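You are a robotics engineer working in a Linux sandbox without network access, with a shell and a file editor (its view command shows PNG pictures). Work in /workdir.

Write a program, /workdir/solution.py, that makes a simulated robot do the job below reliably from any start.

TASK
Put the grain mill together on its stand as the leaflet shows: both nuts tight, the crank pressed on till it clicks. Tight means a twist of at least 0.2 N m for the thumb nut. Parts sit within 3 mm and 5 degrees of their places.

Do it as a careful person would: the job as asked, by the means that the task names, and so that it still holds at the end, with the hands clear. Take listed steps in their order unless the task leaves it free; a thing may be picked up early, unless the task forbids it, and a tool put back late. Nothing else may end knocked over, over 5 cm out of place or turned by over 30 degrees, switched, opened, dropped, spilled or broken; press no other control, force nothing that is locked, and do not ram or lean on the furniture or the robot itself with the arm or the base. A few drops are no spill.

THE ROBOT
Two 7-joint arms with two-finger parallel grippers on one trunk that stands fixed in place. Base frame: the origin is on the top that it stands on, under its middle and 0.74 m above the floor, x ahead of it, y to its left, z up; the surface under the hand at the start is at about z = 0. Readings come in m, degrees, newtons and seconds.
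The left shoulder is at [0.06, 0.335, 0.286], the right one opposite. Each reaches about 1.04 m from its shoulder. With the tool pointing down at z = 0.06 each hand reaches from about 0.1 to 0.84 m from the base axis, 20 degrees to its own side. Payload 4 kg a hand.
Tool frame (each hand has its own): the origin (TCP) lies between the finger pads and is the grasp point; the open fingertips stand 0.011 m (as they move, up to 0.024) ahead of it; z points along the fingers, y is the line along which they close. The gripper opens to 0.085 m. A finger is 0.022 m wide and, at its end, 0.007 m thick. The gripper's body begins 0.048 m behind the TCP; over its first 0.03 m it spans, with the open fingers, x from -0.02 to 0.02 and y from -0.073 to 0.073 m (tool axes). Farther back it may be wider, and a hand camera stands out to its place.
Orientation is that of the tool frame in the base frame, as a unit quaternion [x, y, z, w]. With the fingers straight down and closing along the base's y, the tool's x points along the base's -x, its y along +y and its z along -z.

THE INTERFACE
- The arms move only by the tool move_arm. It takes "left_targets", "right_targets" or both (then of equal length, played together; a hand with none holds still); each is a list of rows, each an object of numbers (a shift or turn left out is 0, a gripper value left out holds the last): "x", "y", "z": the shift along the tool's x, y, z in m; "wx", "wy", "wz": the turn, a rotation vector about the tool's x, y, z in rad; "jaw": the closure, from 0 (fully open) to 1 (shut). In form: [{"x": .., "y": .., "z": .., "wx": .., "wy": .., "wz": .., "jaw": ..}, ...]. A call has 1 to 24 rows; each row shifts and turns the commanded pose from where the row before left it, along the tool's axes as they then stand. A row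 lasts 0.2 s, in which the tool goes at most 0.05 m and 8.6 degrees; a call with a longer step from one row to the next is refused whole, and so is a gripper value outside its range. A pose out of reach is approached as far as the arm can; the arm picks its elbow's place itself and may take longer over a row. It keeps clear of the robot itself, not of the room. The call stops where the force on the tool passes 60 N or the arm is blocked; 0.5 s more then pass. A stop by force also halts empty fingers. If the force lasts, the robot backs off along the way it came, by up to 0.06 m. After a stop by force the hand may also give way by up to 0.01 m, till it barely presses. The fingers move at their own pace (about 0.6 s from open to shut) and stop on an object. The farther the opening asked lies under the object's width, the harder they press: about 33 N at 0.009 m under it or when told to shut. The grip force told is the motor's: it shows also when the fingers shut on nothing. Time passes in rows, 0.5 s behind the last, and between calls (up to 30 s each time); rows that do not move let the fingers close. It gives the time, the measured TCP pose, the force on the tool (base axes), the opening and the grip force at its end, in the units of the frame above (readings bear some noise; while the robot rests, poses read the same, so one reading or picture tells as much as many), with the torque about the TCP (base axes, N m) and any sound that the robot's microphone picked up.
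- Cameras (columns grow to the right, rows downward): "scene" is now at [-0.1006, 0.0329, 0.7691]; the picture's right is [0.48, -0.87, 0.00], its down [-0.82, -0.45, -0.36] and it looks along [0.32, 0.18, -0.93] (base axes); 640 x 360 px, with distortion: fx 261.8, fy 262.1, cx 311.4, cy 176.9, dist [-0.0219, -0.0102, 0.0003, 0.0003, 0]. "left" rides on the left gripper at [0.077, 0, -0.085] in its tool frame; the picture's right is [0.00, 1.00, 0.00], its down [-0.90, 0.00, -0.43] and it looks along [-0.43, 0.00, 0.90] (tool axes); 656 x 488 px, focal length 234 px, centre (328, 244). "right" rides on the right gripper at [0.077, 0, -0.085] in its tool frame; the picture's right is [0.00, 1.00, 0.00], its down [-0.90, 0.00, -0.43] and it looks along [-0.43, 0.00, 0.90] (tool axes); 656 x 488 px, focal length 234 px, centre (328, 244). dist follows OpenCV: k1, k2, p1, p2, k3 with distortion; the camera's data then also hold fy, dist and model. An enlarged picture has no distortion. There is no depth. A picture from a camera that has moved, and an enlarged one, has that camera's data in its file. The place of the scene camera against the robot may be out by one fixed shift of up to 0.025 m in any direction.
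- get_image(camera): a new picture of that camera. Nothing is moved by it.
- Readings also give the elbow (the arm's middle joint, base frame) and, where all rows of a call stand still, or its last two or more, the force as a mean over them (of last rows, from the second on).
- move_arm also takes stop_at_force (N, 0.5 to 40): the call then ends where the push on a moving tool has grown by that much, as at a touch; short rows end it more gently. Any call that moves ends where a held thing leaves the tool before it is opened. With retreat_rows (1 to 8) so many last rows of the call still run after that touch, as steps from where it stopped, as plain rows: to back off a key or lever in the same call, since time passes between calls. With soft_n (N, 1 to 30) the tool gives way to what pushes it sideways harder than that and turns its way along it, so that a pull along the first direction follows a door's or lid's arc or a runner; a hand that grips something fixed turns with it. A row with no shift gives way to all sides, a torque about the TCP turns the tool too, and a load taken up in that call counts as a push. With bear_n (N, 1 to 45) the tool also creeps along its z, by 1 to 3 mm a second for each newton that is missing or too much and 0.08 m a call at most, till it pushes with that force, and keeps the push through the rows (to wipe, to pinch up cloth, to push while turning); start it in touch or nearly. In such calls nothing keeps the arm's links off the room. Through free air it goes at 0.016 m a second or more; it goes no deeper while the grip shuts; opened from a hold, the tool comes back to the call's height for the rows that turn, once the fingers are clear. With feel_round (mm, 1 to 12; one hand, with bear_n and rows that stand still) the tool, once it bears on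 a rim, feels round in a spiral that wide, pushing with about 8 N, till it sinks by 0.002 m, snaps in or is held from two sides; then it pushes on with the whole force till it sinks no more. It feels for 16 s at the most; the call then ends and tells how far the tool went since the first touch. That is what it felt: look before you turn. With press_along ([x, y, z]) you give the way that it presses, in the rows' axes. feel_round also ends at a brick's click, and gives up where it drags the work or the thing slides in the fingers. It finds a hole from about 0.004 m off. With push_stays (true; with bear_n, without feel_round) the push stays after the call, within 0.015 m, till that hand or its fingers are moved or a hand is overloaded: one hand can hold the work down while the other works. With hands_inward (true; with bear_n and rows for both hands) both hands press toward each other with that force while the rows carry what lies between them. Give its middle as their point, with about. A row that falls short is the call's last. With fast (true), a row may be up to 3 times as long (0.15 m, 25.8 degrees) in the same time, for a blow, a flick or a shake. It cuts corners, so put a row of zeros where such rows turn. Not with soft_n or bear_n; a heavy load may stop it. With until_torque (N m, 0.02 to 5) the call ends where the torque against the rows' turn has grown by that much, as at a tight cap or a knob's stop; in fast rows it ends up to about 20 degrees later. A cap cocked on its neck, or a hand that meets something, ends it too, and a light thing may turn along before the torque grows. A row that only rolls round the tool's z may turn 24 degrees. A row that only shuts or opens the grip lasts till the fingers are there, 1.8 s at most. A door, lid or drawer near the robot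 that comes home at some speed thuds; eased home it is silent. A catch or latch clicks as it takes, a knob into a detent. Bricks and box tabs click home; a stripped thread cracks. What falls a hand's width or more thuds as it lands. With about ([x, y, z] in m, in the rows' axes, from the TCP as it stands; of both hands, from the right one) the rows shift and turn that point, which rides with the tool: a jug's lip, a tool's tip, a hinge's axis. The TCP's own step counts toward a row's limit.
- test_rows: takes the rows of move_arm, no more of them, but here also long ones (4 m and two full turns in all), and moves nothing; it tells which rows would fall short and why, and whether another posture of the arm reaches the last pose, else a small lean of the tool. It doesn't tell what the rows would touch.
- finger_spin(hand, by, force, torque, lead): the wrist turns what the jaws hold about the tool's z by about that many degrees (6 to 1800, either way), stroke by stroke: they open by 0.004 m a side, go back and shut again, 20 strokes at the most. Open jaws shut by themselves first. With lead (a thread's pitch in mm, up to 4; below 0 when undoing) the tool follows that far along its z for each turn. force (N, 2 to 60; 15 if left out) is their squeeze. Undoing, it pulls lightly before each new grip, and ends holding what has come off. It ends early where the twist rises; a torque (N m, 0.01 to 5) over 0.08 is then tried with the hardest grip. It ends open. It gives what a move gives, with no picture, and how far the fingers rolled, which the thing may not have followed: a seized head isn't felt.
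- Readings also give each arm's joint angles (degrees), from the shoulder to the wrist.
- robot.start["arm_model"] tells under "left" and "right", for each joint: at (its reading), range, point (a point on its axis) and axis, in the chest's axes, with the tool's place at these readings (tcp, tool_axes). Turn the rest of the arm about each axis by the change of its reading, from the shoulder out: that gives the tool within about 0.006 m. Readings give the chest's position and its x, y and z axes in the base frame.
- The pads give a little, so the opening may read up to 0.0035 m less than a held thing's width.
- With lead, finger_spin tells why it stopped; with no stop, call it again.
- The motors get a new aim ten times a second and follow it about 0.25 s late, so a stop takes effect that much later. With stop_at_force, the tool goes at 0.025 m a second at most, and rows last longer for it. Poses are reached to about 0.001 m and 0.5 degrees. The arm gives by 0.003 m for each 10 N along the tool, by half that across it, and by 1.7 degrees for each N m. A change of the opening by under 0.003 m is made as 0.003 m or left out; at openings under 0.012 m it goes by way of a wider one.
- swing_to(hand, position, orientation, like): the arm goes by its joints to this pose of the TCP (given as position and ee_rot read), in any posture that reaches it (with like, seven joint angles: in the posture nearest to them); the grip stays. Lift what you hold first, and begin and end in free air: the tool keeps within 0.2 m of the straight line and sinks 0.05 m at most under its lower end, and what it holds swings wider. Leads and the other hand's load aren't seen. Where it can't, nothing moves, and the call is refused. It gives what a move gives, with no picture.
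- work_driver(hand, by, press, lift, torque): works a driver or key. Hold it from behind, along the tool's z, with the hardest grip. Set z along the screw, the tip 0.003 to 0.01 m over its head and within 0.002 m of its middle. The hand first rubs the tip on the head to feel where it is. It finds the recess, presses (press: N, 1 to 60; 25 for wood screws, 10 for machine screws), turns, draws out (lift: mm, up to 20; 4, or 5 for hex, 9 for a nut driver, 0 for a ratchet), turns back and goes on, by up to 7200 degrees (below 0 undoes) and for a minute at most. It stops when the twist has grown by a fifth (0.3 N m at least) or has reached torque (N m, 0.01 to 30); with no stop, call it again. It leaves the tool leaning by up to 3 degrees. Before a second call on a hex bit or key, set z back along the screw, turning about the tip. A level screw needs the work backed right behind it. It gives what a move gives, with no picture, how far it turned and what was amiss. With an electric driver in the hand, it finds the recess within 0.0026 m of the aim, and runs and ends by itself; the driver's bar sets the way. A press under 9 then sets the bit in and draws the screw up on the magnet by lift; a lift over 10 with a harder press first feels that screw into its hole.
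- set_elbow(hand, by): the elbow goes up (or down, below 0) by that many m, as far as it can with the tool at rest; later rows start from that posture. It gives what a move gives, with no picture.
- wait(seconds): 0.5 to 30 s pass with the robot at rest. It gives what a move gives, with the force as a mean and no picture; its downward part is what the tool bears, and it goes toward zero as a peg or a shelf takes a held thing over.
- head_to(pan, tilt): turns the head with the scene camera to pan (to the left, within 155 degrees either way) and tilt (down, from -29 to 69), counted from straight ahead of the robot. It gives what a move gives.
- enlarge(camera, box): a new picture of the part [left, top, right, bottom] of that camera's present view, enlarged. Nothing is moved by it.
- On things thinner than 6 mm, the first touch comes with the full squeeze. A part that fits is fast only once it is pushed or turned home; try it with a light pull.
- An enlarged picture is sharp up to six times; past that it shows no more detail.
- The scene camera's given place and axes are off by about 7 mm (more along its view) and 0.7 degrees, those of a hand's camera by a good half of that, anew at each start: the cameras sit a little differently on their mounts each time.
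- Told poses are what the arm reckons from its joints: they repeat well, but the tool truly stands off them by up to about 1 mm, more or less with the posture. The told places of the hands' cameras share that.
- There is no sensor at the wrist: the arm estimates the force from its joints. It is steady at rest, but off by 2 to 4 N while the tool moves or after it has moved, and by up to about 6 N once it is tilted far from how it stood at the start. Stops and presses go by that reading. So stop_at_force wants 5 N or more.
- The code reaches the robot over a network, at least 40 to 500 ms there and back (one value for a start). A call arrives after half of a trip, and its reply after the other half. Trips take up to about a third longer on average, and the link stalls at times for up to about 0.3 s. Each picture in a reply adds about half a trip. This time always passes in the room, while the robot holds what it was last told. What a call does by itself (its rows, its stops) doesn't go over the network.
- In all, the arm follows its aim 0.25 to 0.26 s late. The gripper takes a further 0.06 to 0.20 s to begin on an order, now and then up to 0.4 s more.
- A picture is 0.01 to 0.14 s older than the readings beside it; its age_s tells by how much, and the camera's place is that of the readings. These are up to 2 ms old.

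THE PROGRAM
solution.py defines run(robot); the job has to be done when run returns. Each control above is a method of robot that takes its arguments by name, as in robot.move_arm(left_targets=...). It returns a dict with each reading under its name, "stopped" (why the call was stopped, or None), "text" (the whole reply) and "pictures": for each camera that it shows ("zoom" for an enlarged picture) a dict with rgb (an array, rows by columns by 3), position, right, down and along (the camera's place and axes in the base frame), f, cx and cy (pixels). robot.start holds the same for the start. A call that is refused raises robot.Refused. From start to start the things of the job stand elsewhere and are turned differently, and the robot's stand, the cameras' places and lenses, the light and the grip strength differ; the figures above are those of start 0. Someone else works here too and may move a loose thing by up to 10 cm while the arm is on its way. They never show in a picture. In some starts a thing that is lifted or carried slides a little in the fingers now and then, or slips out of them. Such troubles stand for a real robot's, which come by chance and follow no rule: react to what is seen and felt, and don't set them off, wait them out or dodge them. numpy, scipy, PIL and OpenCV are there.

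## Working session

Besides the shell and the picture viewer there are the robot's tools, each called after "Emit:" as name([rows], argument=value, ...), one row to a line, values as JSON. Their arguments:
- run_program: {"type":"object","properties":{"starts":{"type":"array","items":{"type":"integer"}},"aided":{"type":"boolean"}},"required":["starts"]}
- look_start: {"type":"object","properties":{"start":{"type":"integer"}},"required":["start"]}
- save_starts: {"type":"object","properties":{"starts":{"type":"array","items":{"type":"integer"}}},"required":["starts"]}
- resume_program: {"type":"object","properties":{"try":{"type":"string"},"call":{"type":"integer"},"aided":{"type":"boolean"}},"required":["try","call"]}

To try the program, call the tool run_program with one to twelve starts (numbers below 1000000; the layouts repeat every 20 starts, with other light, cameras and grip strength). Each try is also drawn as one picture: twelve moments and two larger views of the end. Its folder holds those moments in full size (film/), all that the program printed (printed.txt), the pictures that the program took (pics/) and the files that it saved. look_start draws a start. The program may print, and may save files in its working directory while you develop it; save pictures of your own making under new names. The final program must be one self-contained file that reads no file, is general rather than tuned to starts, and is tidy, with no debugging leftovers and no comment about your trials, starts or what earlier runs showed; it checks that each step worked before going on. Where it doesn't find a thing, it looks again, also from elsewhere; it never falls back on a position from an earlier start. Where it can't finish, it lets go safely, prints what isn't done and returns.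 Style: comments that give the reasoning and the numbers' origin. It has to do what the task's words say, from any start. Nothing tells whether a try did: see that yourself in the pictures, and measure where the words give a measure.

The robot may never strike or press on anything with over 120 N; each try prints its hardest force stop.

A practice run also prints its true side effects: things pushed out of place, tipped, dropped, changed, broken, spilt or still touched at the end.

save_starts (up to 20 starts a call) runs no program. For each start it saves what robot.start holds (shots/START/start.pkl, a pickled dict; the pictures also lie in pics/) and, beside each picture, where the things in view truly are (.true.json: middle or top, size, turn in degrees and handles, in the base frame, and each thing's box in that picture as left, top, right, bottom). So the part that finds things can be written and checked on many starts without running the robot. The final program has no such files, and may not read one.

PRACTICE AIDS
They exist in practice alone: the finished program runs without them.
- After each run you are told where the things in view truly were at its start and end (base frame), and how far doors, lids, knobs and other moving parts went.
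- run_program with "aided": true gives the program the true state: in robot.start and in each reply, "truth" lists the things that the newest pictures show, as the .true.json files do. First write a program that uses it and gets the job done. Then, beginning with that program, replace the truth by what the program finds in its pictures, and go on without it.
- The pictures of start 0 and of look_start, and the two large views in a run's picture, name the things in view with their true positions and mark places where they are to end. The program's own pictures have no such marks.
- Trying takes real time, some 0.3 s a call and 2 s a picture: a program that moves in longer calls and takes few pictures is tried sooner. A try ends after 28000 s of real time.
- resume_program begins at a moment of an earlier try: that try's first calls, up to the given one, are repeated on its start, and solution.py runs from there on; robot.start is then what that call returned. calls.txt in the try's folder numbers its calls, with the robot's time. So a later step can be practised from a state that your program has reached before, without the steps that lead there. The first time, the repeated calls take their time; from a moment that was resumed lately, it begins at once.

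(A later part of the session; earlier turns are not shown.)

View /tmp/m.png

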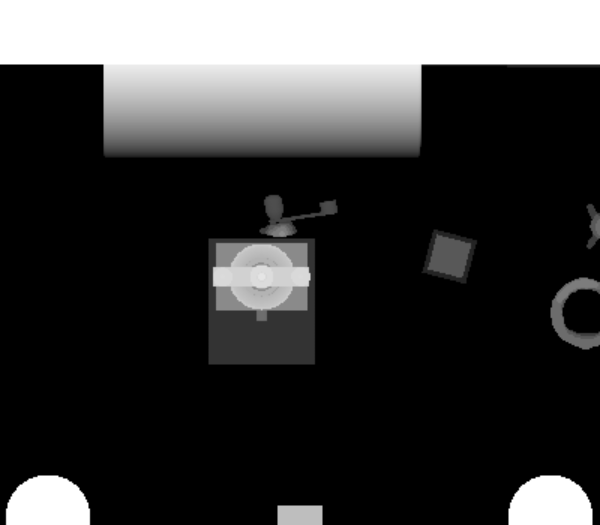

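```bash
cd /workdir; wc -l src/* dev/*; cat src/50_arm.py
```

```text
    75 src/10_geom.py
   141 src/20_solids.py
   235 src/30_view.py
    44 src/40_mill.py
   133 src/45_find.py
   237 src/50_arm.py
   144 src/55_hand.py
   157 src/60_parts.py
   230 src/65_plan.py
   663 src/70_job.py
    39 dev/ba0.py
    56 dev/base.py
     2 dev/build.sh
    10 dev/data.py
    13 dev/dd.py
    25 dev/dumps.py
    84 dev/dv.py
    15 dev/e1.py
    56 dev/e2.py
    33 dev/e3.py
    36 dev/e4.py
    59 dev/e5.py
    19 dev/e6.py
    21 dev/e7.py
    14 dev/e8.py
     8 dev/ed.py
   134 dev/hook.py
    11 dev/kinds.py
     3 dev/lg.sh
    21 dev/m_finger.py
    60 dev/m_parts.py
    34 dev/m_parts2.py
    31 dev/m_stand.py
    20 dev/m_stand2.py
    14 dev/mont.py
    18 dev/recal.py
     4 dev/resume.sh
     6 dev/show2.py
     4 dev/show_survey.py
    10 dev/st.py
    14 dev/t_find.py
    20 dev/t_holds.py
    15 dev/t_holds2.py
    13 dev/t_insp.py
    20 dev/t_lay.py
    23 dev/t_leaf.py
    43 dev/t_plan.py
    10 dev/t_relief.py
    17 dev/t_survey.py
    19 dev/t_way.py
    14 dev/truth.py
  3127 total
# ----------------------------------------------------------------------------------------------
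# One arm: its joints, its moves and its camera
# ----------------------------------------------------------------------------------------------

# Fingers down, closing along the base's y, the camera on the robot's side of the hand.
DOWN = pose(np.diag([-1.0, 1.0, -1.0]))
FULL_OPENING, SHUT = 85 * MM, 1.2 * MM      # empty jaws read less than SHUT


def tip_ahead(opening):
    """How far the fingertips stand ahead of the TCP. Each finger rides on a 57.5 mm link that stands
    37 mm out when open, which gives the 11 to 24 mm of the robot's description."""
    out = 37 * MM - (FULL_OPENING - opening) / 2
    return np.sqrt((57.5 * MM) ** 2 - out ** 2) - 33 * MM


class Chain:
    """An arm's kinematics, for many postures at once. Joint angles in degrees."""

    def __init__(self, model, chest):
        self.zero = np.array(model["at"], float)
        self.low, self.high = np.array(model["range"], float).T
        self.points = np.array(model["point"], float) + chest
        self.axes = unit(np.array(model["axis"], float))
        self.tool = pose(Rotation.from_matrix(np.array(model["tool_axes"]).T).as_matrix(), np.array(model["tcp"]) + chest)
        self.cross = np.array([np.cross(np.eye(3), a) for a in self.axes])

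    def forward(self, q):
        """The tool's poses, and the joints' points and axes."""
        a = np.radians(np.atleast_2d(q) - self.zero)
        T = np.tile(np.eye(4), (len(a), 1, 1))
        points, axes = [], []
        for i, K in enumerate(self.cross):
            points.append(T[:, :3, :3] @ self.points[i] + T[:, :3, 3])
            axes.append(T[:, :3, :3] @ self.axes[i])
            step = np.tile(np.eye(4), (len(a), 1, 1))
            step[:, :3, :3] += np.sin(a[:, i])[:, None, None] * K + (1 - np.cos(a[:, i]))[:, None, None] * (K @ K)
            step[:, :3, 3] = self.points[i] - step[:, :3, :3] @ self.points[i]
            T = T @ step
        return T @ self.tool, np.stack(points, 1), np.stack(axes, 1)

    def follow(self, q, goals):
        """The postures that reach the goals from q with joint 3 held, and how much room (degrees) they
        leave to the joints' ends and to the stretched elbow and wrist; -1 where out of reach."""
        q = np.array(q, float)
        use = np.array([1, 1, 0, 1, 1, 1, 1.0])
        for _ in range(14):
            T, points, axes = self.forward(q)
            miss = np.hstack([goals[:, :3, 3] - T[:, :3, 3],
                              0.3 * Rotation.from_matrix(goals[:, :3, :3] @ T[:, :3, :3].transpose(0, 2, 1)).as_rotvec()])
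            if np.abs(miss).max() < 0.2 * MM:
                break
            J = np.concatenate([np.cross(axes, T[:, None, :3, 3] - points), 0.3 * axes], axis=2) * use[:, None]
            step = np.degrees(J @ np.linalg.solve(J.transpose(0, 2, 1) @ J + 1e-4 * np.eye(6), miss[..., None]))[..., 0]
            q += step * np.minimum(1, 30 / np.maximum(np.abs(step).max(1, keepdims=True), 1e-9))
        return q, np.where(np.abs(miss).max(1) < MM, self.room(q), -1.0)

    def room(self, q):
        return np.minimum(np.minimum(q - self.low, self.high - q).min(1), np.minimum(q[:, 3] - 18, np.abs(q[:, 5]) - 4))

    def solve(self, goals, swivel=0.0):
        """Postures with the elbow up, or swivelled aside by joint 3, and their room."""
        wrist = goals[:, :3, 3] - goals[:, :3, 2] * np.linalg.norm(self.tool[:3, 3] - self.points[5]) - self.points[1]
        side = np.sign(self.axes[0, 2])
        q = np.tile([0.0, 25, 0, 90, 0, 65, 0], (len(goals), 1))
        q[:, 2] = swivel
        q[:, 0] = side * np.degrees(np.arctan2(wrist[:, 1], wrist[:, 0])) + 0.7 * swivel
        T = self.forward(q)[0]
        roll = np.arctan2(np.sum(goals[:, :3, 0] * T[:, :3, 1], 1), np.sum(goals[:, :3, 0] * T[:, :3, 0], 1))
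        q[:, 6] = np.degrees(roll) * np.sign(self.axes[6] @ self.tool[:3, 2])
        q, room = self.follow(q, goals)
        reached = (room != -1)
        q = wrap(q)
        return q, np.where(reached, self.room(q), -1.0)


class Arm:
    def __init__(self, robot, name):
        self.robot, self.name, self.side = robot, name, 1 if name == "left" else -1
        self.chain = Chain(robot.start["arm_model"][name], np.array(robot.start["chest position"]))
        self.offset = np.zeros(3)                   # the tool's true place against its told one
        self.heard = ""
        self.read(robot.start)
        self.aim, self.rested = self.T, True        # aim: the pose from which the next rows count
        picture = robot.start["pictures"][name]
        axes = Rotation.from_matrix(np.column_stack([picture["right"], picture["down"], picture["along"]]))
        self.lens = View(picture, pose(axes.as_matrix(), picture["position"]))
        self.camera = inv(self.T) @ self.lens.T     # in the tool frame
        self.white = BENCH_RGB                      # the bench's colour in this camera
        self.grasp = None

    def read(self, reply):
        n = self.name
        self.reply, self.heard = reply, self.heard + str(reply.get("heard") or "")
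        self.T = pose(Rotation.from_quat(reply[n + "_ee_rot"]).as_matrix(), reply[n + "_position"] + self.offset)
        self.force = np.array(reply[n + "_wrist_force"], float)
        self.opening, self.posture = reply[n + "_width"], np.array(reply[n + "_joint angles"], float)
        return reply

    def rows(self, goals, pace, roll=8.0):
        """Rows along straight lines from the commanded pose through the goals; one pace for all or one for each."""
        rows, at = [], self.aim
        for goal, step in zip(goals, np.broadcast_to(pace, len(goals))):
            way, spin = goal[:3, 3] - at[:3, 3], log_rot(at[:3, :3].T @ goal[:3, :3])
            n = int(max(1, np.ceil(np.linalg.norm(way) / step), np.ceil(np.degrees(np.linalg.norm(spin)) / roll)))
            for k in range(n):
                axes = at[:3, :3] @ exp_rot(spin * k / n)
                rows.append(dict(zip(("x", "y", "z", "wx", "wy", "wz"), map(float, np.r_[axes.T @ way, spin] / n))))
            at = goal
        return rows

    def send(self, rows, **how):
        for first in range(0, len(rows), 24):
            reply = self.read(self.robot.move_arm(**{self.name + "_targets": rows[first:first + 24]}, **how))
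            if reply["stopped"]:
                break
        self.rested = False
        return reply

    def move(self, *goals, pace=0.03, **how):
        """Go straight through the goals, at most `pace` m a row. Tells why it stopped, or None."""
        stopped = self.send(self.rows(goals, pace), **how)["stopped"]
        self.aim = self.T if stopped or "bear_n" in how else goals[-1]
        return stopped

    def move_exactly(self, *goals, **how):
        """As move, and then make up for what the arm's own readings say is missing."""
        stopped = self.move(*goals, **how)
        if not stopped:
            self.rest()
            if 0.25 * MM < apart(self.T, self.aim)[0] < 3 * MM:
                self.aim = self.T
                self.move(goals[-1])
        return stopped

    def reaches(self, *goals):
        """Whether the robot would go all the way through the goals."""
        goals = goals[::-1][::1 + len(goals) // 12][::-1]
        return "fall short" not in self.robot.test_rows(**{self.name + "_targets": self.rows(goals, 1.0, 90)})["text"]

    def swing(self, goal, posture=None, halvings=2):
        """Go to a pose by the joints. Tells whether it got there."""
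        if posture is None:
            swivels = np.array([0.0, -35, 35, -70, 70])
            postures, room = self.chain.solve(np.array([goal] * len(swivels)), swivels)
            if room.max() < 2:
                return False
            posture = postures[np.argmax(np.minimum(room, 15) - np.abs(swivels) / 30)]
        try:
            self.read(self.robot.swing_to(hand=self.name, position=(goal[:3, 3] - self.offset).tolist(), like=posture.tolist(),
                                          orientation=Rotation.from_matrix(goal[:3, :3]).as_quat().tolist()))
        except self.robot.Refused:
            # Where a leaning tool turns far round, the joints' way sags too much. Raise its middle.
            middle = (self.posture + posture)[None] / 2
            via = self.chain.forward(middle)[0]
            via[0, 2, 3] = max(via[0, 2, 3], min(self.T[2, 3], goal[2, 3]))
            middle, room = self.chain.follow(middle, via)
            return bool(halvings and room[0] > 0 and self.swing(via[0], middle[0], halvings - 1) and self.swing(goal, posture, halvings - 1))
        self.aim, self.rested = self.T if self.reply["stopped"] else goal, False
        return not self.reply["stopped"]

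    def jaw(self, opening):
        self.send([dict(jaw=float(np.clip(1 - opening / FULL_OPENING, 0, 1)))])

    def rest(self):
        """The arm creeps on for about half a second after a move, and a picture is older than its readings."""
        if not self.rested:
            self.read(self.robot.wait(seconds=0.5))
            self.rested = True

    def enlarged(self, box):
        self.rest()
        picture = self.robot.enlarge(camera=self.name, box=[float(v) for v in box])["pictures"]["zoom"]
        view = View(picture, self.T @ self.camera, self.white)
        view.covers = [(fingers(self.opening), self.T)]
        return view

    def look(self, points, margin, rough=0.1 * MM):
        """A picture, enlarged so that it just holds the points and a margin round them: six times at
        most, and no more than makes a detail of the size `rough` about a pixel wide."""
        self.rest()
        points = (points[:, None] + margin * np.vstack([np.eye(3), -np.eye(3)])).reshape(-1, 3)
        points, size = apply(inv(self.T @ self.camera), points), self.lens.size
        at = np.clip(self.lens.pixels(points), 0, size)
        share = max((np.ptp(at, axis=0) / size).max(), 1 / 6, rough * self.lens.f / points[:, 2].mean() / 1.3)
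        half = size * min(share, 0.99) / 2
        middle = np.clip((at.min(0) + at.max(0)) / 2, half, size - half)
        return self.enlarged(np.r_[middle - half, middle + half])

    def look_at(self, shape, T, margin):
        return self.look(apply(T, shape.hull), margin, shape.rough)


def calibrate(sightings, stand):
    """Find how each camera sits on its hand and how far each tool is off its told place, from the
    hand's own fingers and from the stand seen from several sides. sightings: for each arm its views,
    the one of its fingers first. Corrects the arms and the views, and gives the stand's pose."""
    def marks(view, shape, T):
        points = Trace(view, shape, T, 0).local
        points = points[::max(1, len(points) // 30)]
        return view, points, view.project(apply(T, points))

    arms, on_hand, on_stand = list(sightings), [], []
    for n, arm in enumerate(arms):
        view = sightings[arm][0]
        tool, along, tips = view.covers.pop()[1], view.T[:3, 2], fingertips(arm.opening)
        T = max((slide(view, tips, shift(*along * depth * MM) @ tool, 10 * MM, along=along) for depth in range(-16, 17)), key=lambda r: r[1])[0]
        on_hand.append(marks(view, tips, fit([view], tips, T, (2 * MM, 2 * MM, 2 * MM, 0.5, 0.5, 0.5), MM)[0]))
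        for view in sightings[arm][1:]:
            if showing(view, STAND, stand) > 0.75:
                T, agreement = fit([view], STAND, slide(view, STAND, stand, 15 * MM)[0], (4 * MM, 4 * MM, 5 * MM, 0.7, 0.7, 1.5), 3 * MM)
                if agreement > 0.35:
                    on_stand.append((n, view.T @ inv(arm.camera), *marks(view, STAND, T)))
    # How far each may be off: the stand on the bench; by the robot's description each camera on its
    # mount, and each tool from its told pose, throughout and in the single view.
    sigma = np.array([[10 * MM, 10 * MM, 0, 0, 0, 0.03]] + [[4 * MM] * 3 + [0.006] * 3] * 2 + [[0.8 * MM] * 3 + [0] * 3] * 2
                     + [[0.4 * MM] * 3 + [0.001] * 3] * len(on_stand))

    def poses(x):
        P = [twist(v) for v in x.reshape(-1, 6) * sigma]
        return stand @ P[0], [arm.camera @ mount for arm, mount in zip(arms, P[1:3])], P[3:5], P[5:]

    def miss(x):
        T, cameras, offsets, errors = poses(x)
        seen = [(inv(camera), *marked) for camera, marked in zip(cameras, on_hand)]
        seen += [(inv(offsets[n] @ tool @ error @ cameras[n]) @ T, *marked) for error, (n, tool, *marked) in zip(errors, on_stand)]
        return np.concatenate([(view.pixels(apply(P, points)) - at).ravel() for P, view, points, at in seen])

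    x = np.zeros(sigma.size)
    for spread in (30, 2):
        x, _ = descend(miss, x, 1.0, spread)
    T, cameras, offsets, _ = poses(x)
    for arm, camera, offset in zip(arms, cameras, offsets):
        for view in sightings[arm]:
            view.T = offset @ view.T @ inv(arm.camera) @ camera
        arm.camera, arm.offset, arm.aim, arm.T = camera, offset[:3, 3], offset @ arm.aim, offset @ arm.T
    return T
```

```bash
cd /workdir; cat src/65_plan.py
```

```text
# ----------------------------------------------------------------------------------------------
# What stands where, and planning a part's way
# ----------------------------------------------------------------------------------------------

GAP, RELEASE_GAP = 6 * MM, 2.5 * MM     # between each pad and the part, on the way to it and from it
# Swings keep what is carried over the mill, the highest thing in front of the leaflets (0.21 m), even
# if they sink by the 0.05 m that the robot's description allows for.
CEILING = 0.26
ALOFT = shift(z=6 * MM)     # a part is set down by touch, so its place on the bench is planned a little over it
PASSING, LOOSE_THINGS = 12 * MM, 40 * MM      # a carried part also passes over a bin or hopper that someone has moved


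class Mishap(Exception):
    """A step didn't work out as planned."""


class Station:
    """A tool pose near the work, the pose straight over it that an arm swings to, and its posture there."""

    def __init__(self, cost, T, above, posture):
        self.cost, self.T, self.above, self.posture = cost, T, above, posture


class Plan:
    """An arm takes a part with one hold (`grip`: the tool in the part's frame) and brings it elsewhere."""

    def __init__(self, arm, hold, grip, picks, places):
        # The less the joints have to turn between the two stations, the shorter and simpler the way.
        costs = np.array([[a.cost + b.cost + np.abs(a.posture - b.posture).max() / 70 for b in places] for a in picks])
        self.arm, self.hold, self.grip, self.cost = arm, hold, grip, hold.cost + costs.min()
        self.picks = [picks[i] for i in costs.min(1).argsort()]
        self.places = [places[i] for i in costs[costs.min(1).argmin()].argsort()]


class Grasp:
    """A part in a hand. In the tool frame: T is its pose, `pads` the frame of the pads' touch, and
    `seen` the pose that its picture gave, which shares the errors of later pictures."""

    def __init__(self, part, plan):
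        self.part, self.width, self.T = part, plan.hold.width, inv(plan.grip)
        self.pads = self.T @ inv(part.rest.T) @ plan.hold.frame
        self.seen, self.agreement = self.T, 0.0


def attitude(T):
    """All holds close along a level line, so a heading and a tilt tell how the hand is turned."""
    yaw = heading(T[:3, 1]) - 90
    along = turn("z", -yaw)[:3, :3] @ T[:3, 2]
    return yaw, np.degrees(np.arctan2(-along[0], -along[2]))


class Bench:
    def __init__(self, arms):
        self.arms, self.parts = arms, mill_parts()
        self.holder = Part("spindle holder", [LOADED_HOLDER])
        self.stand = None
        self.relief = np.zeros(BENCH.shape, np.float32)
        self.barred = []        # (arm, tool pose) that the robot couldn't reach after all

    def part(self, name):
        return next(p for p in self.parts if p.name == name)

    def things(self, but=None, near=None, reach=0.2):
        """(shape, pose) of all that is known."""
        known = [(STAND, self.stand), (HOLDER, self.holder.T)] + [(p.shape, p.T) for p in self.parts if p is not but]
        return [(shape, T) for shape, T in known if T is not None and (near is None or np.linalg.norm(T[:2, 3] - near[:2]) < reach)]

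    def terrain(self, place, but=None):
        return Terrain(place, self.relief, self.things(but, place, 0.45) + [(ROBOT, np.eye(4))])

    def stations(self, poses, points, terrain, height):
        """For each arm the tool poses that it reaches with room for the hand, the best first."""
        poses = np.array(poses)
        margins = terrain.clearance(poses, points)
        poses, margins = poses[margins >= 0], margins[margins >= 0]
        found = {arm: [] for arm in self.arms}
        if not len(poses):
            return found
        swivels = np.array([0.0, -35, 35, -70, 70])
        lows = np.tile(poses, (len(swivels), 1, 1))
        highs = lows.copy()
        highs[:, 2, 3] = np.maximum(height, lows[:, 2, 3] + 0.03)
        swivel = np.repeat(swivels, len(poses))
        for arm in self.arms:
            q, room = arm.chain.solve(highs, swivel)
            low_q, low_room = arm.chain.follow(q, lows)
            room = np.minimum(room, low_room)
            cost = (np.tile(6 / (1 + margins), len(swivels)) + np.maximum(0, 22 - room) / 8 + np.abs(swivel) / 60
                    + np.abs(low_q[:, 6]) / 400 + np.abs(low_q[:, 3] - 100) / 100)
            cost = np.where(room > 4, cost, np.inf).reshape(len(swivels), -1)
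            for i, k in enumerate(cost.argmin(0) * len(poses) + np.arange(len(poses))):
                if np.isfinite(cost.flat[k]) and not any(a is arm and np.less(apart(T, poses[i]), (0.015, 20)).all() for a, T in self.barred):
                    found[arm].append(Station(cost.flat[k], poses[i], highs[k], q[k]))
            found[arm].sort(key=lambda s: s.cost)
        return found

    def plan(self, part, rest, starts, goals):
        """The best way to bring a part from one of the starts to one of the goals, or None."""
        here, there = self.terrain(starts[0][:3, 3], part), self.terrain(goals[0][:3, 3], part)
        best = None
        for hold in sorted(rest.holds, key=lambda h: h.cost):
            if best and best.cost < hold.cost + 1.5:
                break
            grip = inv(rest.T) @ hold.T
            places = self.stations([T @ grip for T in goals], hand_points(hold.width, hold.width + 2 * RELEASE_GAP), there,
                                   carrying_height(part.shape, goals[0], grip))
            if not any(places.values()):
                continue
            picks = self.stations([T @ grip for T in starts], hand_points(hold.width, hold.width + 2 * GAP), here,
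                                  carrying_height(part.shape, starts[0], grip))
            for arm in self.arms:
                if picks[arm] and places[arm]:
                    plan = Plan(arm, hold, grip, picks[arm], places[arm])
                    best = plan if best is None or plan.cost < best.cost else best
        return best

    def route(self, part, seats):
        """A part's next move: to its seat if one hold allows that, else to a free spot that leads on.
        Gives the plan, and for a move to a free spot how the part will rest there."""
        upright, starts = part.rests[0], part.rest.alike(part.T)

        def goes_on(rest):
            # What has fallen over is stood up and taken anew; only the spindle can't stand by itself.
            return rest is upright or part.shape is SPINDLE

        plan = goes_on(part.rest) and self.plan(part, part.rest, starts, seats)
        if plan:
            return plan, None
        spots = self.free_spots(part)
        for rest in part.rests[part.shape is SPINDLE:]:
            for spot in spots:
                goals = rest.at(spot)
                onward = self.plan(part, rest, goals, seats if goes_on(rest) else [ALOFT @ T for T in upright.at(spot)])
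                if onward and rest.period:
                    goals = [s.T @ inv(onward.grip) for s in onward.picks[:8]]
                plan = onward and self.plan(part, part.rest, starts, [ALOFT @ T for T in goals])
                if plan:
                    return plan, rest
        return None, None

    def way_aside(self, part):
        """A plan that moves a part to a free spot as it lies, or None."""
        plans = (self.plan(part, part.rest, part.rest.alike(part.T), [ALOFT @ T for T in part.rest.at(spot)])
                 for spot in self.free_spots(part, part.T[:3, 3]))
        return next(filter(None, plans), None)

    def loose(self):
        """The parts that could be set aside."""
        return [p for p in self.parts if p.T is not None and not p.mounted and p.shape is not SPINDLE]

    def in_the_lane(self):
        """The parts that the bin would meet where it is set down before its slot, overhanging the plate."""
        points = apply(shift(z=MM) @ self.stand @ BEFORE_SLOT, BIN.surface())
        return [p for p in self.loose() if p.shape is not BIN
                and Terrain(points[0], 0 * self.relief, [(p.shape, p.T)]).clearance([np.eye(4)], points)[0] < 4]

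    def skyline(self, but=None):
        height = self.relief.copy()
        for shape, T in self.things(but) + [(ROBOT, np.eye(4))]:
            stamp(height, BENCH, shape, T)
        return height

    def ways(self, arm, goal):
        """Ways to carry a part to over a goal, as lists of tool poses, the best first. They keep low,
        so that a part that slips out doesn't fall far, but pass all things by PASSING."""
        grasp, start = arm.grasp, arm.aim
        cells = round(PASSING / BENCH.step)
        level = grown(np.maximum(self.skyline(), LOOSE_THINGS).astype(np.float32), cells) + PASSING
        points = np.vstack([hand_points(grasp.width)[::3], apply(grasp.T, grasp.part.shape.surface())])
        (yaw, tilt), (end_yaw, end_tilt) = attitude(start), attitude(goal)
        line, short = goal[:3, 3] - start[:3, 3], wrap(end_yaw - yaw)
        found = []
        for spin, bow in itertools.product((short, short - np.copysign(360, short)), (0, 0.25, -0.25)):
            # Two samples for each row of 25 mm or 8 degrees.
            n = 2 * int(max(np.linalg.norm(line[:2]) * (1 + abs(bow)) / 0.025, np.hypot(spin, end_tilt - tilt) / 8) + 1)
            poses = np.array([shift(*start[:3, 3] + t * line + 4 * t * (1 - t) * bow * np.cross(UP, line))
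                              @ turn("z", yaw + t * spin) @ DOWN @ turn("y", tilt + t * (end_tilt - tilt)) for t in np.linspace(0, 1, n + 1)])
            poses[-1] = goal
            need = np.array([T[2, 3] + (level[BENCH.cells(at)] - at[:, 2]).max() for T in poses for at in [apply(T, points)]])
            need[[0, -1]] = np.maximum(need[[0, -1]], (start[2, 3], goal[2, 3]))
            need, poses = ndimage.maximum_filter1d(need, 3)[::2], poses[::2]
            need = (need - 0.04 * np.abs(np.subtract.outer(*[np.arange(len(need))] * 2))).max(1)      # 40 mm a row up or down
            poses[:, 2, 3] = np.minimum(np.maximum.accumulate(need), np.maximum.accumulate(need[::-1])[::-1])
            posture, room = arm.posture[None], 90
            for T in poses:
                posture, left = arm.chain.follow(posture, T[None])
                room = min(room, left[0])
            if need.max() < 0.45:
                found.append((poses[:, 2, 3].sum() + 0.05 * len(poses) + 100 * (room < 3), list(poses)))
        return [poses for _, poses in sorted(found, key=lambda f: f[0])]

    def free_spots(self, part, not_near=None):
        """Places to set a part down at: well clear of all else, and handy to the stand and both arms."""
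        height = self.skyline(part)
        stamp(height, BENCH, BIN, self.stand @ BEFORE_SLOT)
        if not_near is not None:
            height[BENCH.cells(not_near)] = 0.1
        room = np.minimum(ndimage.distance_transform_edt(height == 0), ndimage.distance_transform_edt(height < 0.05) - 20) * BENCH.step
        room -= np.hypot(*part.shape.size[:2]) / 2
        x, y = np.moveaxis(BENCH.places, -1, 0)
        merit = np.minimum(room, 0.05) - 0.1 * np.hypot(x - 0.3, y - 0.6 * self.stand[1, 3])
        merit[(room < 0.01) | (x < 0.14) | (x > 0.5)] = -np.inf
        spots = []
        while len(spots) < 8 and merit.max() > -0.06:
            spots.append(BENCH.places[np.unravel_index(merit.argmax(), merit.shape)])
            merit[np.linalg.norm(BENCH.places - spots[-1], axis=2) < 0.07] = -np.inf
        return spots

    def hints(self, part, views, near):
        """Where the views suggest that a part lies, as (x, y, level), the likeliest first."""
        others, on_stand, found = self.things(part), heights(STAND, self.stand, BENCH.places), []
        for z in (0.0, PLATE * MM, DECK * MM):
            extent = grown(np.uint8(np.abs(on_stand - z) < MM), 5) > 0 if z else None
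            taken = [(apply(T, shape.middle), shape.size[:2].min() / 2) for shape, T in others
                     if shape is not STAND and apply(T, shape.hull)[:, 2].max() > z]
            found += [(score, footing(part.shape, T)) for rest in part.rests for score, T in rest.find(views, near, others, taken, 4, (z, extent))]
        places = [place for _, place in sorted(found, key=lambda f: -part.odds(*f, near))]
        return [p for i, p in enumerate(places) if all(np.linalg.norm(p - q) > 12 * MM for q in places[:i])]

    def seat(self, part):
        """A part's pose on the stand before it is screwed or pressed on."""
        return shift(z=part.proud) @ self.stand @ part.seat

    def in_holder(self):
        return None if self.holder.T is None else self.holder.T @ IN_HOLDER


def carrying_height(shape, T, grip):
    """The TCP's height at which a part that is held in the pose T passes over everything."""
    return CEILING + max((T @ grip)[2, 3] - apply(T, shape.hull)[:, 2].min(), 0.025)
```

```bash
cd /workdir; sed -n 1,340p src/70_job.py
```

```text
# ----------------------------------------------------------------------------------------------
# The job
# ----------------------------------------------------------------------------------------------

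# From this height the cameras cover the bench in two rows of pictures. The box is the half of the
# view that looks most nearly straight down.
SURVEY_HEIGHT, SURVEY_BOX = 0.36, (164, 20, 492, 264)
SURVEY_PLACES = [(0.48, 0.11), (0.26, 0.11), (0.26, 0.35), (0.48, 0.35), (0.48, 0.59), (0.26, 0.59)]
PLACES_BETWEEN = [(0.37, 0.0), (0.37, 0.23), (0.37, 0.47)]
TOUCH = 9.0         # N; the force reading is off by up to 4 N while the tool moves
# Heights over a seat. By touch they are good to about 0.5 mm, and the task allows 3 mm. A single picture
# can be 4 mm out on a small part.
HOME, SEATED, LOOKS_SEATED = 0.8 * MM, 2.2 * MM, 4.5 * MM
TIGHT, ASKED = 0.2, 0.35    # N m: what the task wants of a nut, and what the wrist is asked for
PITCH = 1.0 * MM            # of the posts' M6 thread
THE_STAND = Rest(STAND, period=360)


class Job:
    def __init__(self, robot):
        self.robot = robot
        self.arms = [Arm(robot, "left"), Arm(robot, "right")]
        self.bench = Bench(self.arms)

    # ---- getting about

    def rise(self, arm, height):
        if arm.aim[2, 3] < height - MM:
            arm.move(shift(z=height - arm.aim[2, 3]) @ arm.aim)

    def park(self, arm):
        x, y = SURVEY_PLACES[-1]
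        home = shift(x, y * arm.side, SURVEY_HEIGHT) @ DOWN
        if apart(arm.aim, home)[0] > 0.01:
            self.rise(arm, CEILING + 0.025)
            arm.swing(home)

    def fly(self, arm, T, posture=None):
        """Swing one arm to a high pose, with the other out of its way."""
        for other in self.arms:
            if other is not arm:
                self.park(other)
        self.rise(arm, CEILING + 0.025)
        return arm.swing(T, posture)

    def hover(self, arm, *place):
        """Bring an empty hand to a high place to look from, with the fingers out of the camera's way."""
        there = self.fly(arm, shift(*place) @ DOWN)
        if there and arm.opening < FULL_OPENING - 3 * MM:
            arm.jaw(FULL_OPENING)
        return there

    def arm_for(self, place):
        return self.arms[0 if place[1] > 0 else 1]

    def go_over(self, arm, stations):
        """Swing to over the first station that the robot does reach."""
        for station in stations[:3]:
            if self.fly(arm, station.above, station.posture) and arm.reaches(station.T):
                return station
            self.check_grip(arm)
            self.bench.barred.append((arm, station.T))
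        raise Mishap(f"the {arm.name} arm doesn't get there")

    # ---- finding things

    def sweep(self, arm, places):
        """Pictures of the bench from over each (x, y) place that the arm reaches."""
        return [arm.enlarged(SURVEY_BOX) for place in places if self.hover(arm, *place, SURVEY_HEIGHT)]

    def survey(self):
        """Find the stand, set the cameras by it, and find the parts and whatever else stands about."""
        bench, own, views = self.bench, {}, {}
        for arm in self.arms:
            self.park(arm)
        for arm in self.arms:
            arm.jaw(FULL_OPENING)
            own[arm] = arm.look_at(fingertips(arm.opening), arm.T, 15 * MM)
            views[arm] = self.sweep(arm, [(x, y * arm.side) for x, y in SURVEY_PLACES[::-1]])
            # The near row shows mostly bare bench.
            arm.white = np.median(np.vstack([v.rgb[::4, ::4].reshape(-1, 3) for v in views[arm] if v.eye[0] < 0.3]), axis=0)
            for view in views[arm]:
                view.bench = arm.white
        for more in ([], PLACES_BETWEEN):
            for arm in self.arms:
                views[arm] += self.sweep(arm, [(x, y * arm.side) for x, y in more])
            overview = [v for arm in self.arms for v in views[arm]]
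            found = THE_STAND.find(overview, np.array([0.35, 0.0]), count=3)
            if found and found[0][0] > 0.3:
                break
        else:
            raise Mishap("the stand isn't in sight")
        stand = found[0][1]
        for arm in self.arms[::-1]:
            views[arm] = [own[arm]] + views[arm] + self.circle(arm, stand)
        bench.stand = calibrate(views, stand)
        # Big parts first: they are the surest, and their places are then ruled out for the small ones.
        for part in sorted(bench.parts + [bench.holder], key=lambda p: -p.shape.size.prod()):
            if part.shape is not SPINDLE:
                self.identify(part, overview, part.rests[1:] if part.shape is CRANK else part.rests[:1])
        bench.part("spindle").T = bench.in_holder()
        bench.relief = map_relief(overview, bench.things() + [(ROBOT, np.eye(4))])

    def circle(self, arm, stand):
        """Views of the stand with the hand turned three ways, from as near as the arm gets."""
        views, shoulder = [], arm.chain.points[0, :2]
        for yaw in (0, 120, 240):
            for share in (1, 0.9, 0.8, 0.7):
                place = shoulder + share * (apply(stand, (-0.02, 0, 0))[:2] - shoulder)
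                if self.fly(arm, shift(*place, 0.29) @ turn("z", yaw) @ DOWN):
                    views.append(arm.look_at(STAND, stand, 12 * MM))
                    break
        return views

    def identify(self, part, views, rests):
        """Take the best likeness of a part in the views as its place."""
        others, near = self.bench.things(part), self.bench.stand[:3, 3]
        taken = [(apply(T, shape.middle), shape.size[:2].min() / 2) for shape, T in others]
        found = [(part.odds(score, T[:3, 3], near), T, rest) for rest in rests for score, T in rest.find(views, near, others, taken) if score > 0.35]
        if found:
            _, part.T, part.rest = max(found, key=lambda f: f[0])

    def examine(self, part, place, turns):
        """Look at a place from three sides. Gives the part's likeliest pose there and how well that agrees."""
        arm, size, views = self.arm_for(place), np.linalg.norm(part.shape.size), []
        for dx, dy in ((-0.09, 0), (0.02, 0.08), (0.02, -0.08)):       # of the camera, which is behind the TCP
            if self.hover(arm, np.clip(place[0] + dx + arm.camera[0, 3], 0.24, 0.5), place[1] + dy, 0.3):
                views.append(arm.look(place[None] + UP * size / 4, size / 2 + 15 * MM, max(part.shape.rough, 0.25 * MM)))
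        return work_out(views, part.shape, turns, place, self.bench.things(part, place)) if views else (None, 0.0)

    def leads(self, part):
        """Places at which a lost part may lie: what it can have dropped onto or into, then what shows
        round where it was last, then what shows anywhere on the bench."""
        bench = self.bench
        near = bench.stand[:3, 3] if part.last is None else part.last
        for T in (None if part.seat is None else bench.seat(part), bench.in_holder() if part.shape is SPINDLE else None):
            if T is not None and part.last is not None and np.linalg.norm(footing(part.shape, T)[:2] - near[:2]) < 0.04:
                yield footing(part.shape, T)
        x, y, views = np.clip(near[0] + 0.06, 0.26, 0.48), near[1], []
        for places in ([(x, y - 0.07), (x, y + 0.07)], [(x, y * side) for side in (1, -1) for x, y in SURVEY_PLACES]):
            for place in places:
                views += self.sweep(self.arm_for(place), [place])
            yield from bench.hints(part, views, near)[:3]

    def search(self, part):
        """Find out where and how a lost part lies."""
        bench = self.bench
        if part.shape is SPINDLE and bench.holder.T is None:
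            self.search(bench.holder)
            part.T, part.rest = bench.in_holder(), part.rests[0]
            return
        for place in self.leads(part):
            T, score = self.examine(part, place, part.turns())
            if score > 0.3:
                part.settle(T)
                # The survey may have mapped it as something unknown.
                footprint = np.zeros(BENCH.shape, np.float32)
                stamp(footprint, BENCH, part.shape, part.T)
                bench.relief[grown(footprint, 4) > 0] = 0
                return
            part.not_at.append(place)
        raise Mishap(f"the {part} isn't in sight")

    def spot(self, arm, part, reach):
        """Look at a part that should lie within `reach` of where it was seen, and correct its pose."""
        bench = self.bench
        thing = bench.holder if part.shape is SPINDLE and part.is_at(bench.in_holder(), 6 * MM) else part
        view = arm.look_at(thing.shape, thing.T, reach)
        others = [t for t in bench.things(part, part.T[:3, 3]) if t[1] is not thing.T]
        T, score = thing.rest.judge(view, thing.T, reach, others, spin=2)
        if score < 0.25:
            thing.lose(thing.T)
            thing.not_at.append(thing.last)
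            part.T = None
            raise Mishap(f"the {part} isn't where it was seen")
        thing.T = T
        if thing is not part:
            part.T = fit([view], SPINDLE, T @ IN_HOLDER, (0.5 * MM, 0.5 * MM, 0.2 * MM, 1.5, 1.5, 0), 4 * MM, [(HOLDER, T)], T @ IN_HOLDER)[0]

    # ---- handling parts

    def take(self, part, plan):
        arm, hold = plan.arm, plan.hold
        station = self.go_over(arm, plan.picks)
        arm.jaw(hold.width + 2 * GAP)
        planned = part.T
        grip = inv(planned) @ station.T
        # Look from high up and again from close by: the part may be moved while the arm is on its way.
        over = apply(planned, part.shape.hull)[:, 2].max() + 15 * MM - apply(station.T, hand_points(hold.width))[:, 2].min()
        for reach, lift in ((15 * MM, over), (6 * MM, 0)):
            self.spot(arm, part, reach)
            if np.greater(apart(part.T, planned), (6 * MM, 5)).any():
                raise Mishap(f"the {part} has moved")
            if lift:
                stopped = arm.move(shift(z=station.above[2, 3] - station.T[2, 3]) @ part.T @ grip, shift(z=lift) @ part.T @ grip)
            else:
                stopped = arm.move_exactly(shift(z=over - 10 * MM) @ part.T @ grip) or arm.move(part.T @ grip, pace=4 * MM, stop_at_force=TOUCH)
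            if stopped:
                self.bench.barred.append((arm, station.T))
                raise Mishap(f"the hand met something on its way to the {part}")
        arm.jaw(0)
        if not holds_at(arm.opening, hold.width):
            closed_to = arm.opening
            arm.jaw(hold.width + 2 * GAP)
            part.lose(part.T)
            raise Mishap(f"the jaws closed to {closed_to / MM:.0f} mm on the {part}")
        arm.grasp = Grasp(part, plan)
        self.note_grasp(arm, part.T[2, 3])
        part.T = None
        self.go(arm, shift(z=20 * MM) @ arm.aim, pace=5 * MM)

    def note_grasp(self, arm, level):
        """Measure how a part sits in the hand while it still rests on a known level: one picture tells
        its place well only where its height is known."""
        grasp, shape = arm.grasp, arm.grasp.part.shape
        arm.rest()
        T = arm.T @ grasp.T
        T = shift(z=level - T[2, 3]) @ T
        view = arm.look_at(shape, T, 5 * MM)
        T = fit([view], shape, T, (MM, 0.3 * MM, 0, 0, 0, 1 if grasp.part.rest.period else 0), 2 * MM, frame=arm.T @ grasp.pads)[0]
        grasp.T = grasp.seen = inv(arm.T) @ T
        grasp.seen, grasp.agreement = self.in_hand(arm, view, MM)

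    def in_hand(self, arm, view, reach, others=()):
        """The held part's pose in the tool frame by a view. The pads leave it free to slide and turn between them."""
        grasp = arm.grasp
        T, agreement = fit([view], grasp.part.shape, arm.T @ grasp.seen, (2 * MM, 0.3 * MM, 2 * MM, 0.5, 3, 0.5), reach, others, arm.T @ grasp.pads)
        return inv(arm.T) @ T, agreement

    def gauge(self, arm):
        """Look whether the part has slid in the fingers, and allow for it. Tells whether it still shows
        about as well as when it was taken."""
        grasp, shape = arm.grasp, arm.grasp.part.shape
        arm.rest()
        self.check_grip(arm)
        view = arm.look_at(shape, arm.T @ grasp.seen, 6 * MM)
        seen, agreement = self.in_hand(arm, view, 4 * MM, self.mill())
        before, now = (view.project(apply(arm.T @ T, shape.hull)) for T in (grasp.seen, seen))
        if np.linalg.norm(now - before, axis=1).mean() / view.scale(arm.T[:3, 3]) > 0.6 * MM:
            grasp.T, grasp.seen = seen @ inv(grasp.seen) @ grasp.T, seen
        return agreement > 0.5 * grasp.agreement

    def check_seating(self, arm):
        if not self.gauge(arm) or lean(arm.T @ arm.grasp.T) > 8:
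            raise Mishap(f"the {arm.grasp.part} has shifted in the fingers")

    def check_grip(self, arm):
        grasp = arm.grasp
        if grasp and not holds_at(arm.opening, grasp.width):
            arm.rested = False
            arm.rest()      # jaws that have lost their hold take about half a second to shut
            if arm.opening > SHUT:
                grasp.width = arm.opening
                raise Mishap(f"the {grasp.part} hangs askew in the fingers")
            grasp.part.lose(arm.T @ grasp.T)
            arm.grasp = None
            raise Mishap(f"the {grasp.part} slipped out")

    def go(self, arm, *goals, exactly=False, **how):
        """Move with a part in the hand. Tells why the move stopped, or None."""
        stopped = (arm.move_exactly if exactly else arm.move)(*goals, **how)
        self.check_grip(arm)
        return stopped

    def carry(self, arm, stations):
        """Carry the part to over the first station that the robot does reach."""
        for station in stations[:3]:
            for way in self.bench.ways(arm, station.T)[:3]:
                if arm.reaches(*way, station.T):
                    if self.go(arm, *way, pace=0.05):
                        raise Mishap(f"the {arm.grasp.part} met something on its way")
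                    return station
        self.go(arm, shift(z=max(0, stations[0].above[2, 3] - arm.aim[2, 3])) @ arm.aim)
        return self.go_over(arm, stations)

    def let_go(self, arm):
        """Open the jaws a little, so that they touch nothing else, and draw the hand up."""
        arm.grasp = None
        arm.jaw(arm.opening + 2 * RELEASE_GAP)
        arm.move(*[shift(z=z * MM) @ arm.aim for z in (5, 12, 25, 45)])

    def set_down(self, arm, stations, grip, rest):
        """Lower the held part at one of the stations till it touches, and let go."""
        grasp, part = arm.grasp, arm.grasp.part
        goal = inv(ALOFT) @ self.carry(arm, stations).T @ inv(grip)
        self.gauge(arm)
        tool = goal @ inv(grasp.T)
        self.go(arm, *[shift(z=z) @ tool for z in (max(arm.aim[2, 3] - tool[2, 3], 12 * MM), 12 * MM, -5 * MM)],
                pace=(5 * MM, 5 * MM, 2 * MM), stop_at_force=TOUCH)
        self.press(arm, 6)
        self.let_go(arm)
        if rest is part.rest:
            part.T = goal
        else:
            part.lose(goal)     # it may not have stayed as it was put

    def put_back(self, arm):
        """Free the hand of a part that didn't go on."""
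        part, bench, grip = arm.grasp.part, self.bench, inv(arm.grasp.T)
        points = hand_points(arm.opening, arm.opening + 2 * RELEASE_GAP)
        choices = [rest.at(spot) for rest in part.rests[part.shape is SPINDLE:] for spot in bench.free_spots(part)]
        if part.shape is SPINDLE and bench.holder.T is not None:
            choices.insert(0, part.rests[0].alike(bench.in_holder()))
        for goals in choices:
            stations = bench.stations([ALOFT @ T @ grip for T in goals], points, bench.terrain(goals[0][:3, 3]),
                                      carrying_height(part.shape, goals[0], grip))[arm]
            if stations:
                return self.set_down(arm, stations, grip, None)
        raise Mishap(f"there is no room to put the {part} down")

    def set_aside(self, parts):
        """Move the first of the parts that can be moved to a free spot. Tells whether there was one."""
        for part in parts:
            plan = self.bench.way_aside(part)
            if plan:
                self.take(part, plan)
                self.set_down(plan.arm, plan.places, plan.grip, part.rest)
                return True
        return False

    def press(self, arm, force, way=-UP, **how):
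        """Push with a force for a second or two."""
        arm.send([{}] * 8, bear_n=force, press_along=(arm.aim[:3, :3].T @ way).tolist(), **how)
        arm.aim = arm.T
        self.check_grip(arm)

    # ---- putting parts on

    def mill(self, but=None):
        """(shape, pose) of the stand and of the parts on it."""
        return [(STAND, self.bench.stand)] + [(p.shape, p.T) for p in self.bench.parts if p.mounted and p is not but]

    def sight_stand(self, arm):
        """The stand's pose as this camera sees it from here. The arm's own small errors then drop out,
        since the part in the hand is measured from the same place."""
        stand, grasp = self.bench.stand, arm.grasp
        view = arm.look(apply(stand, STAND.solids[1].hull()), 8 * MM)
        return fit([view], STAND, stand, (0.6 * MM, 0.6 * MM, 0, 0, 0, 0.1), 2.5 * MM,
                   self.mill()[1:] + [(grasp.part.shape, arm.T @ grasp.T)], stand @ shift(z=DECK * MM))[0]
```

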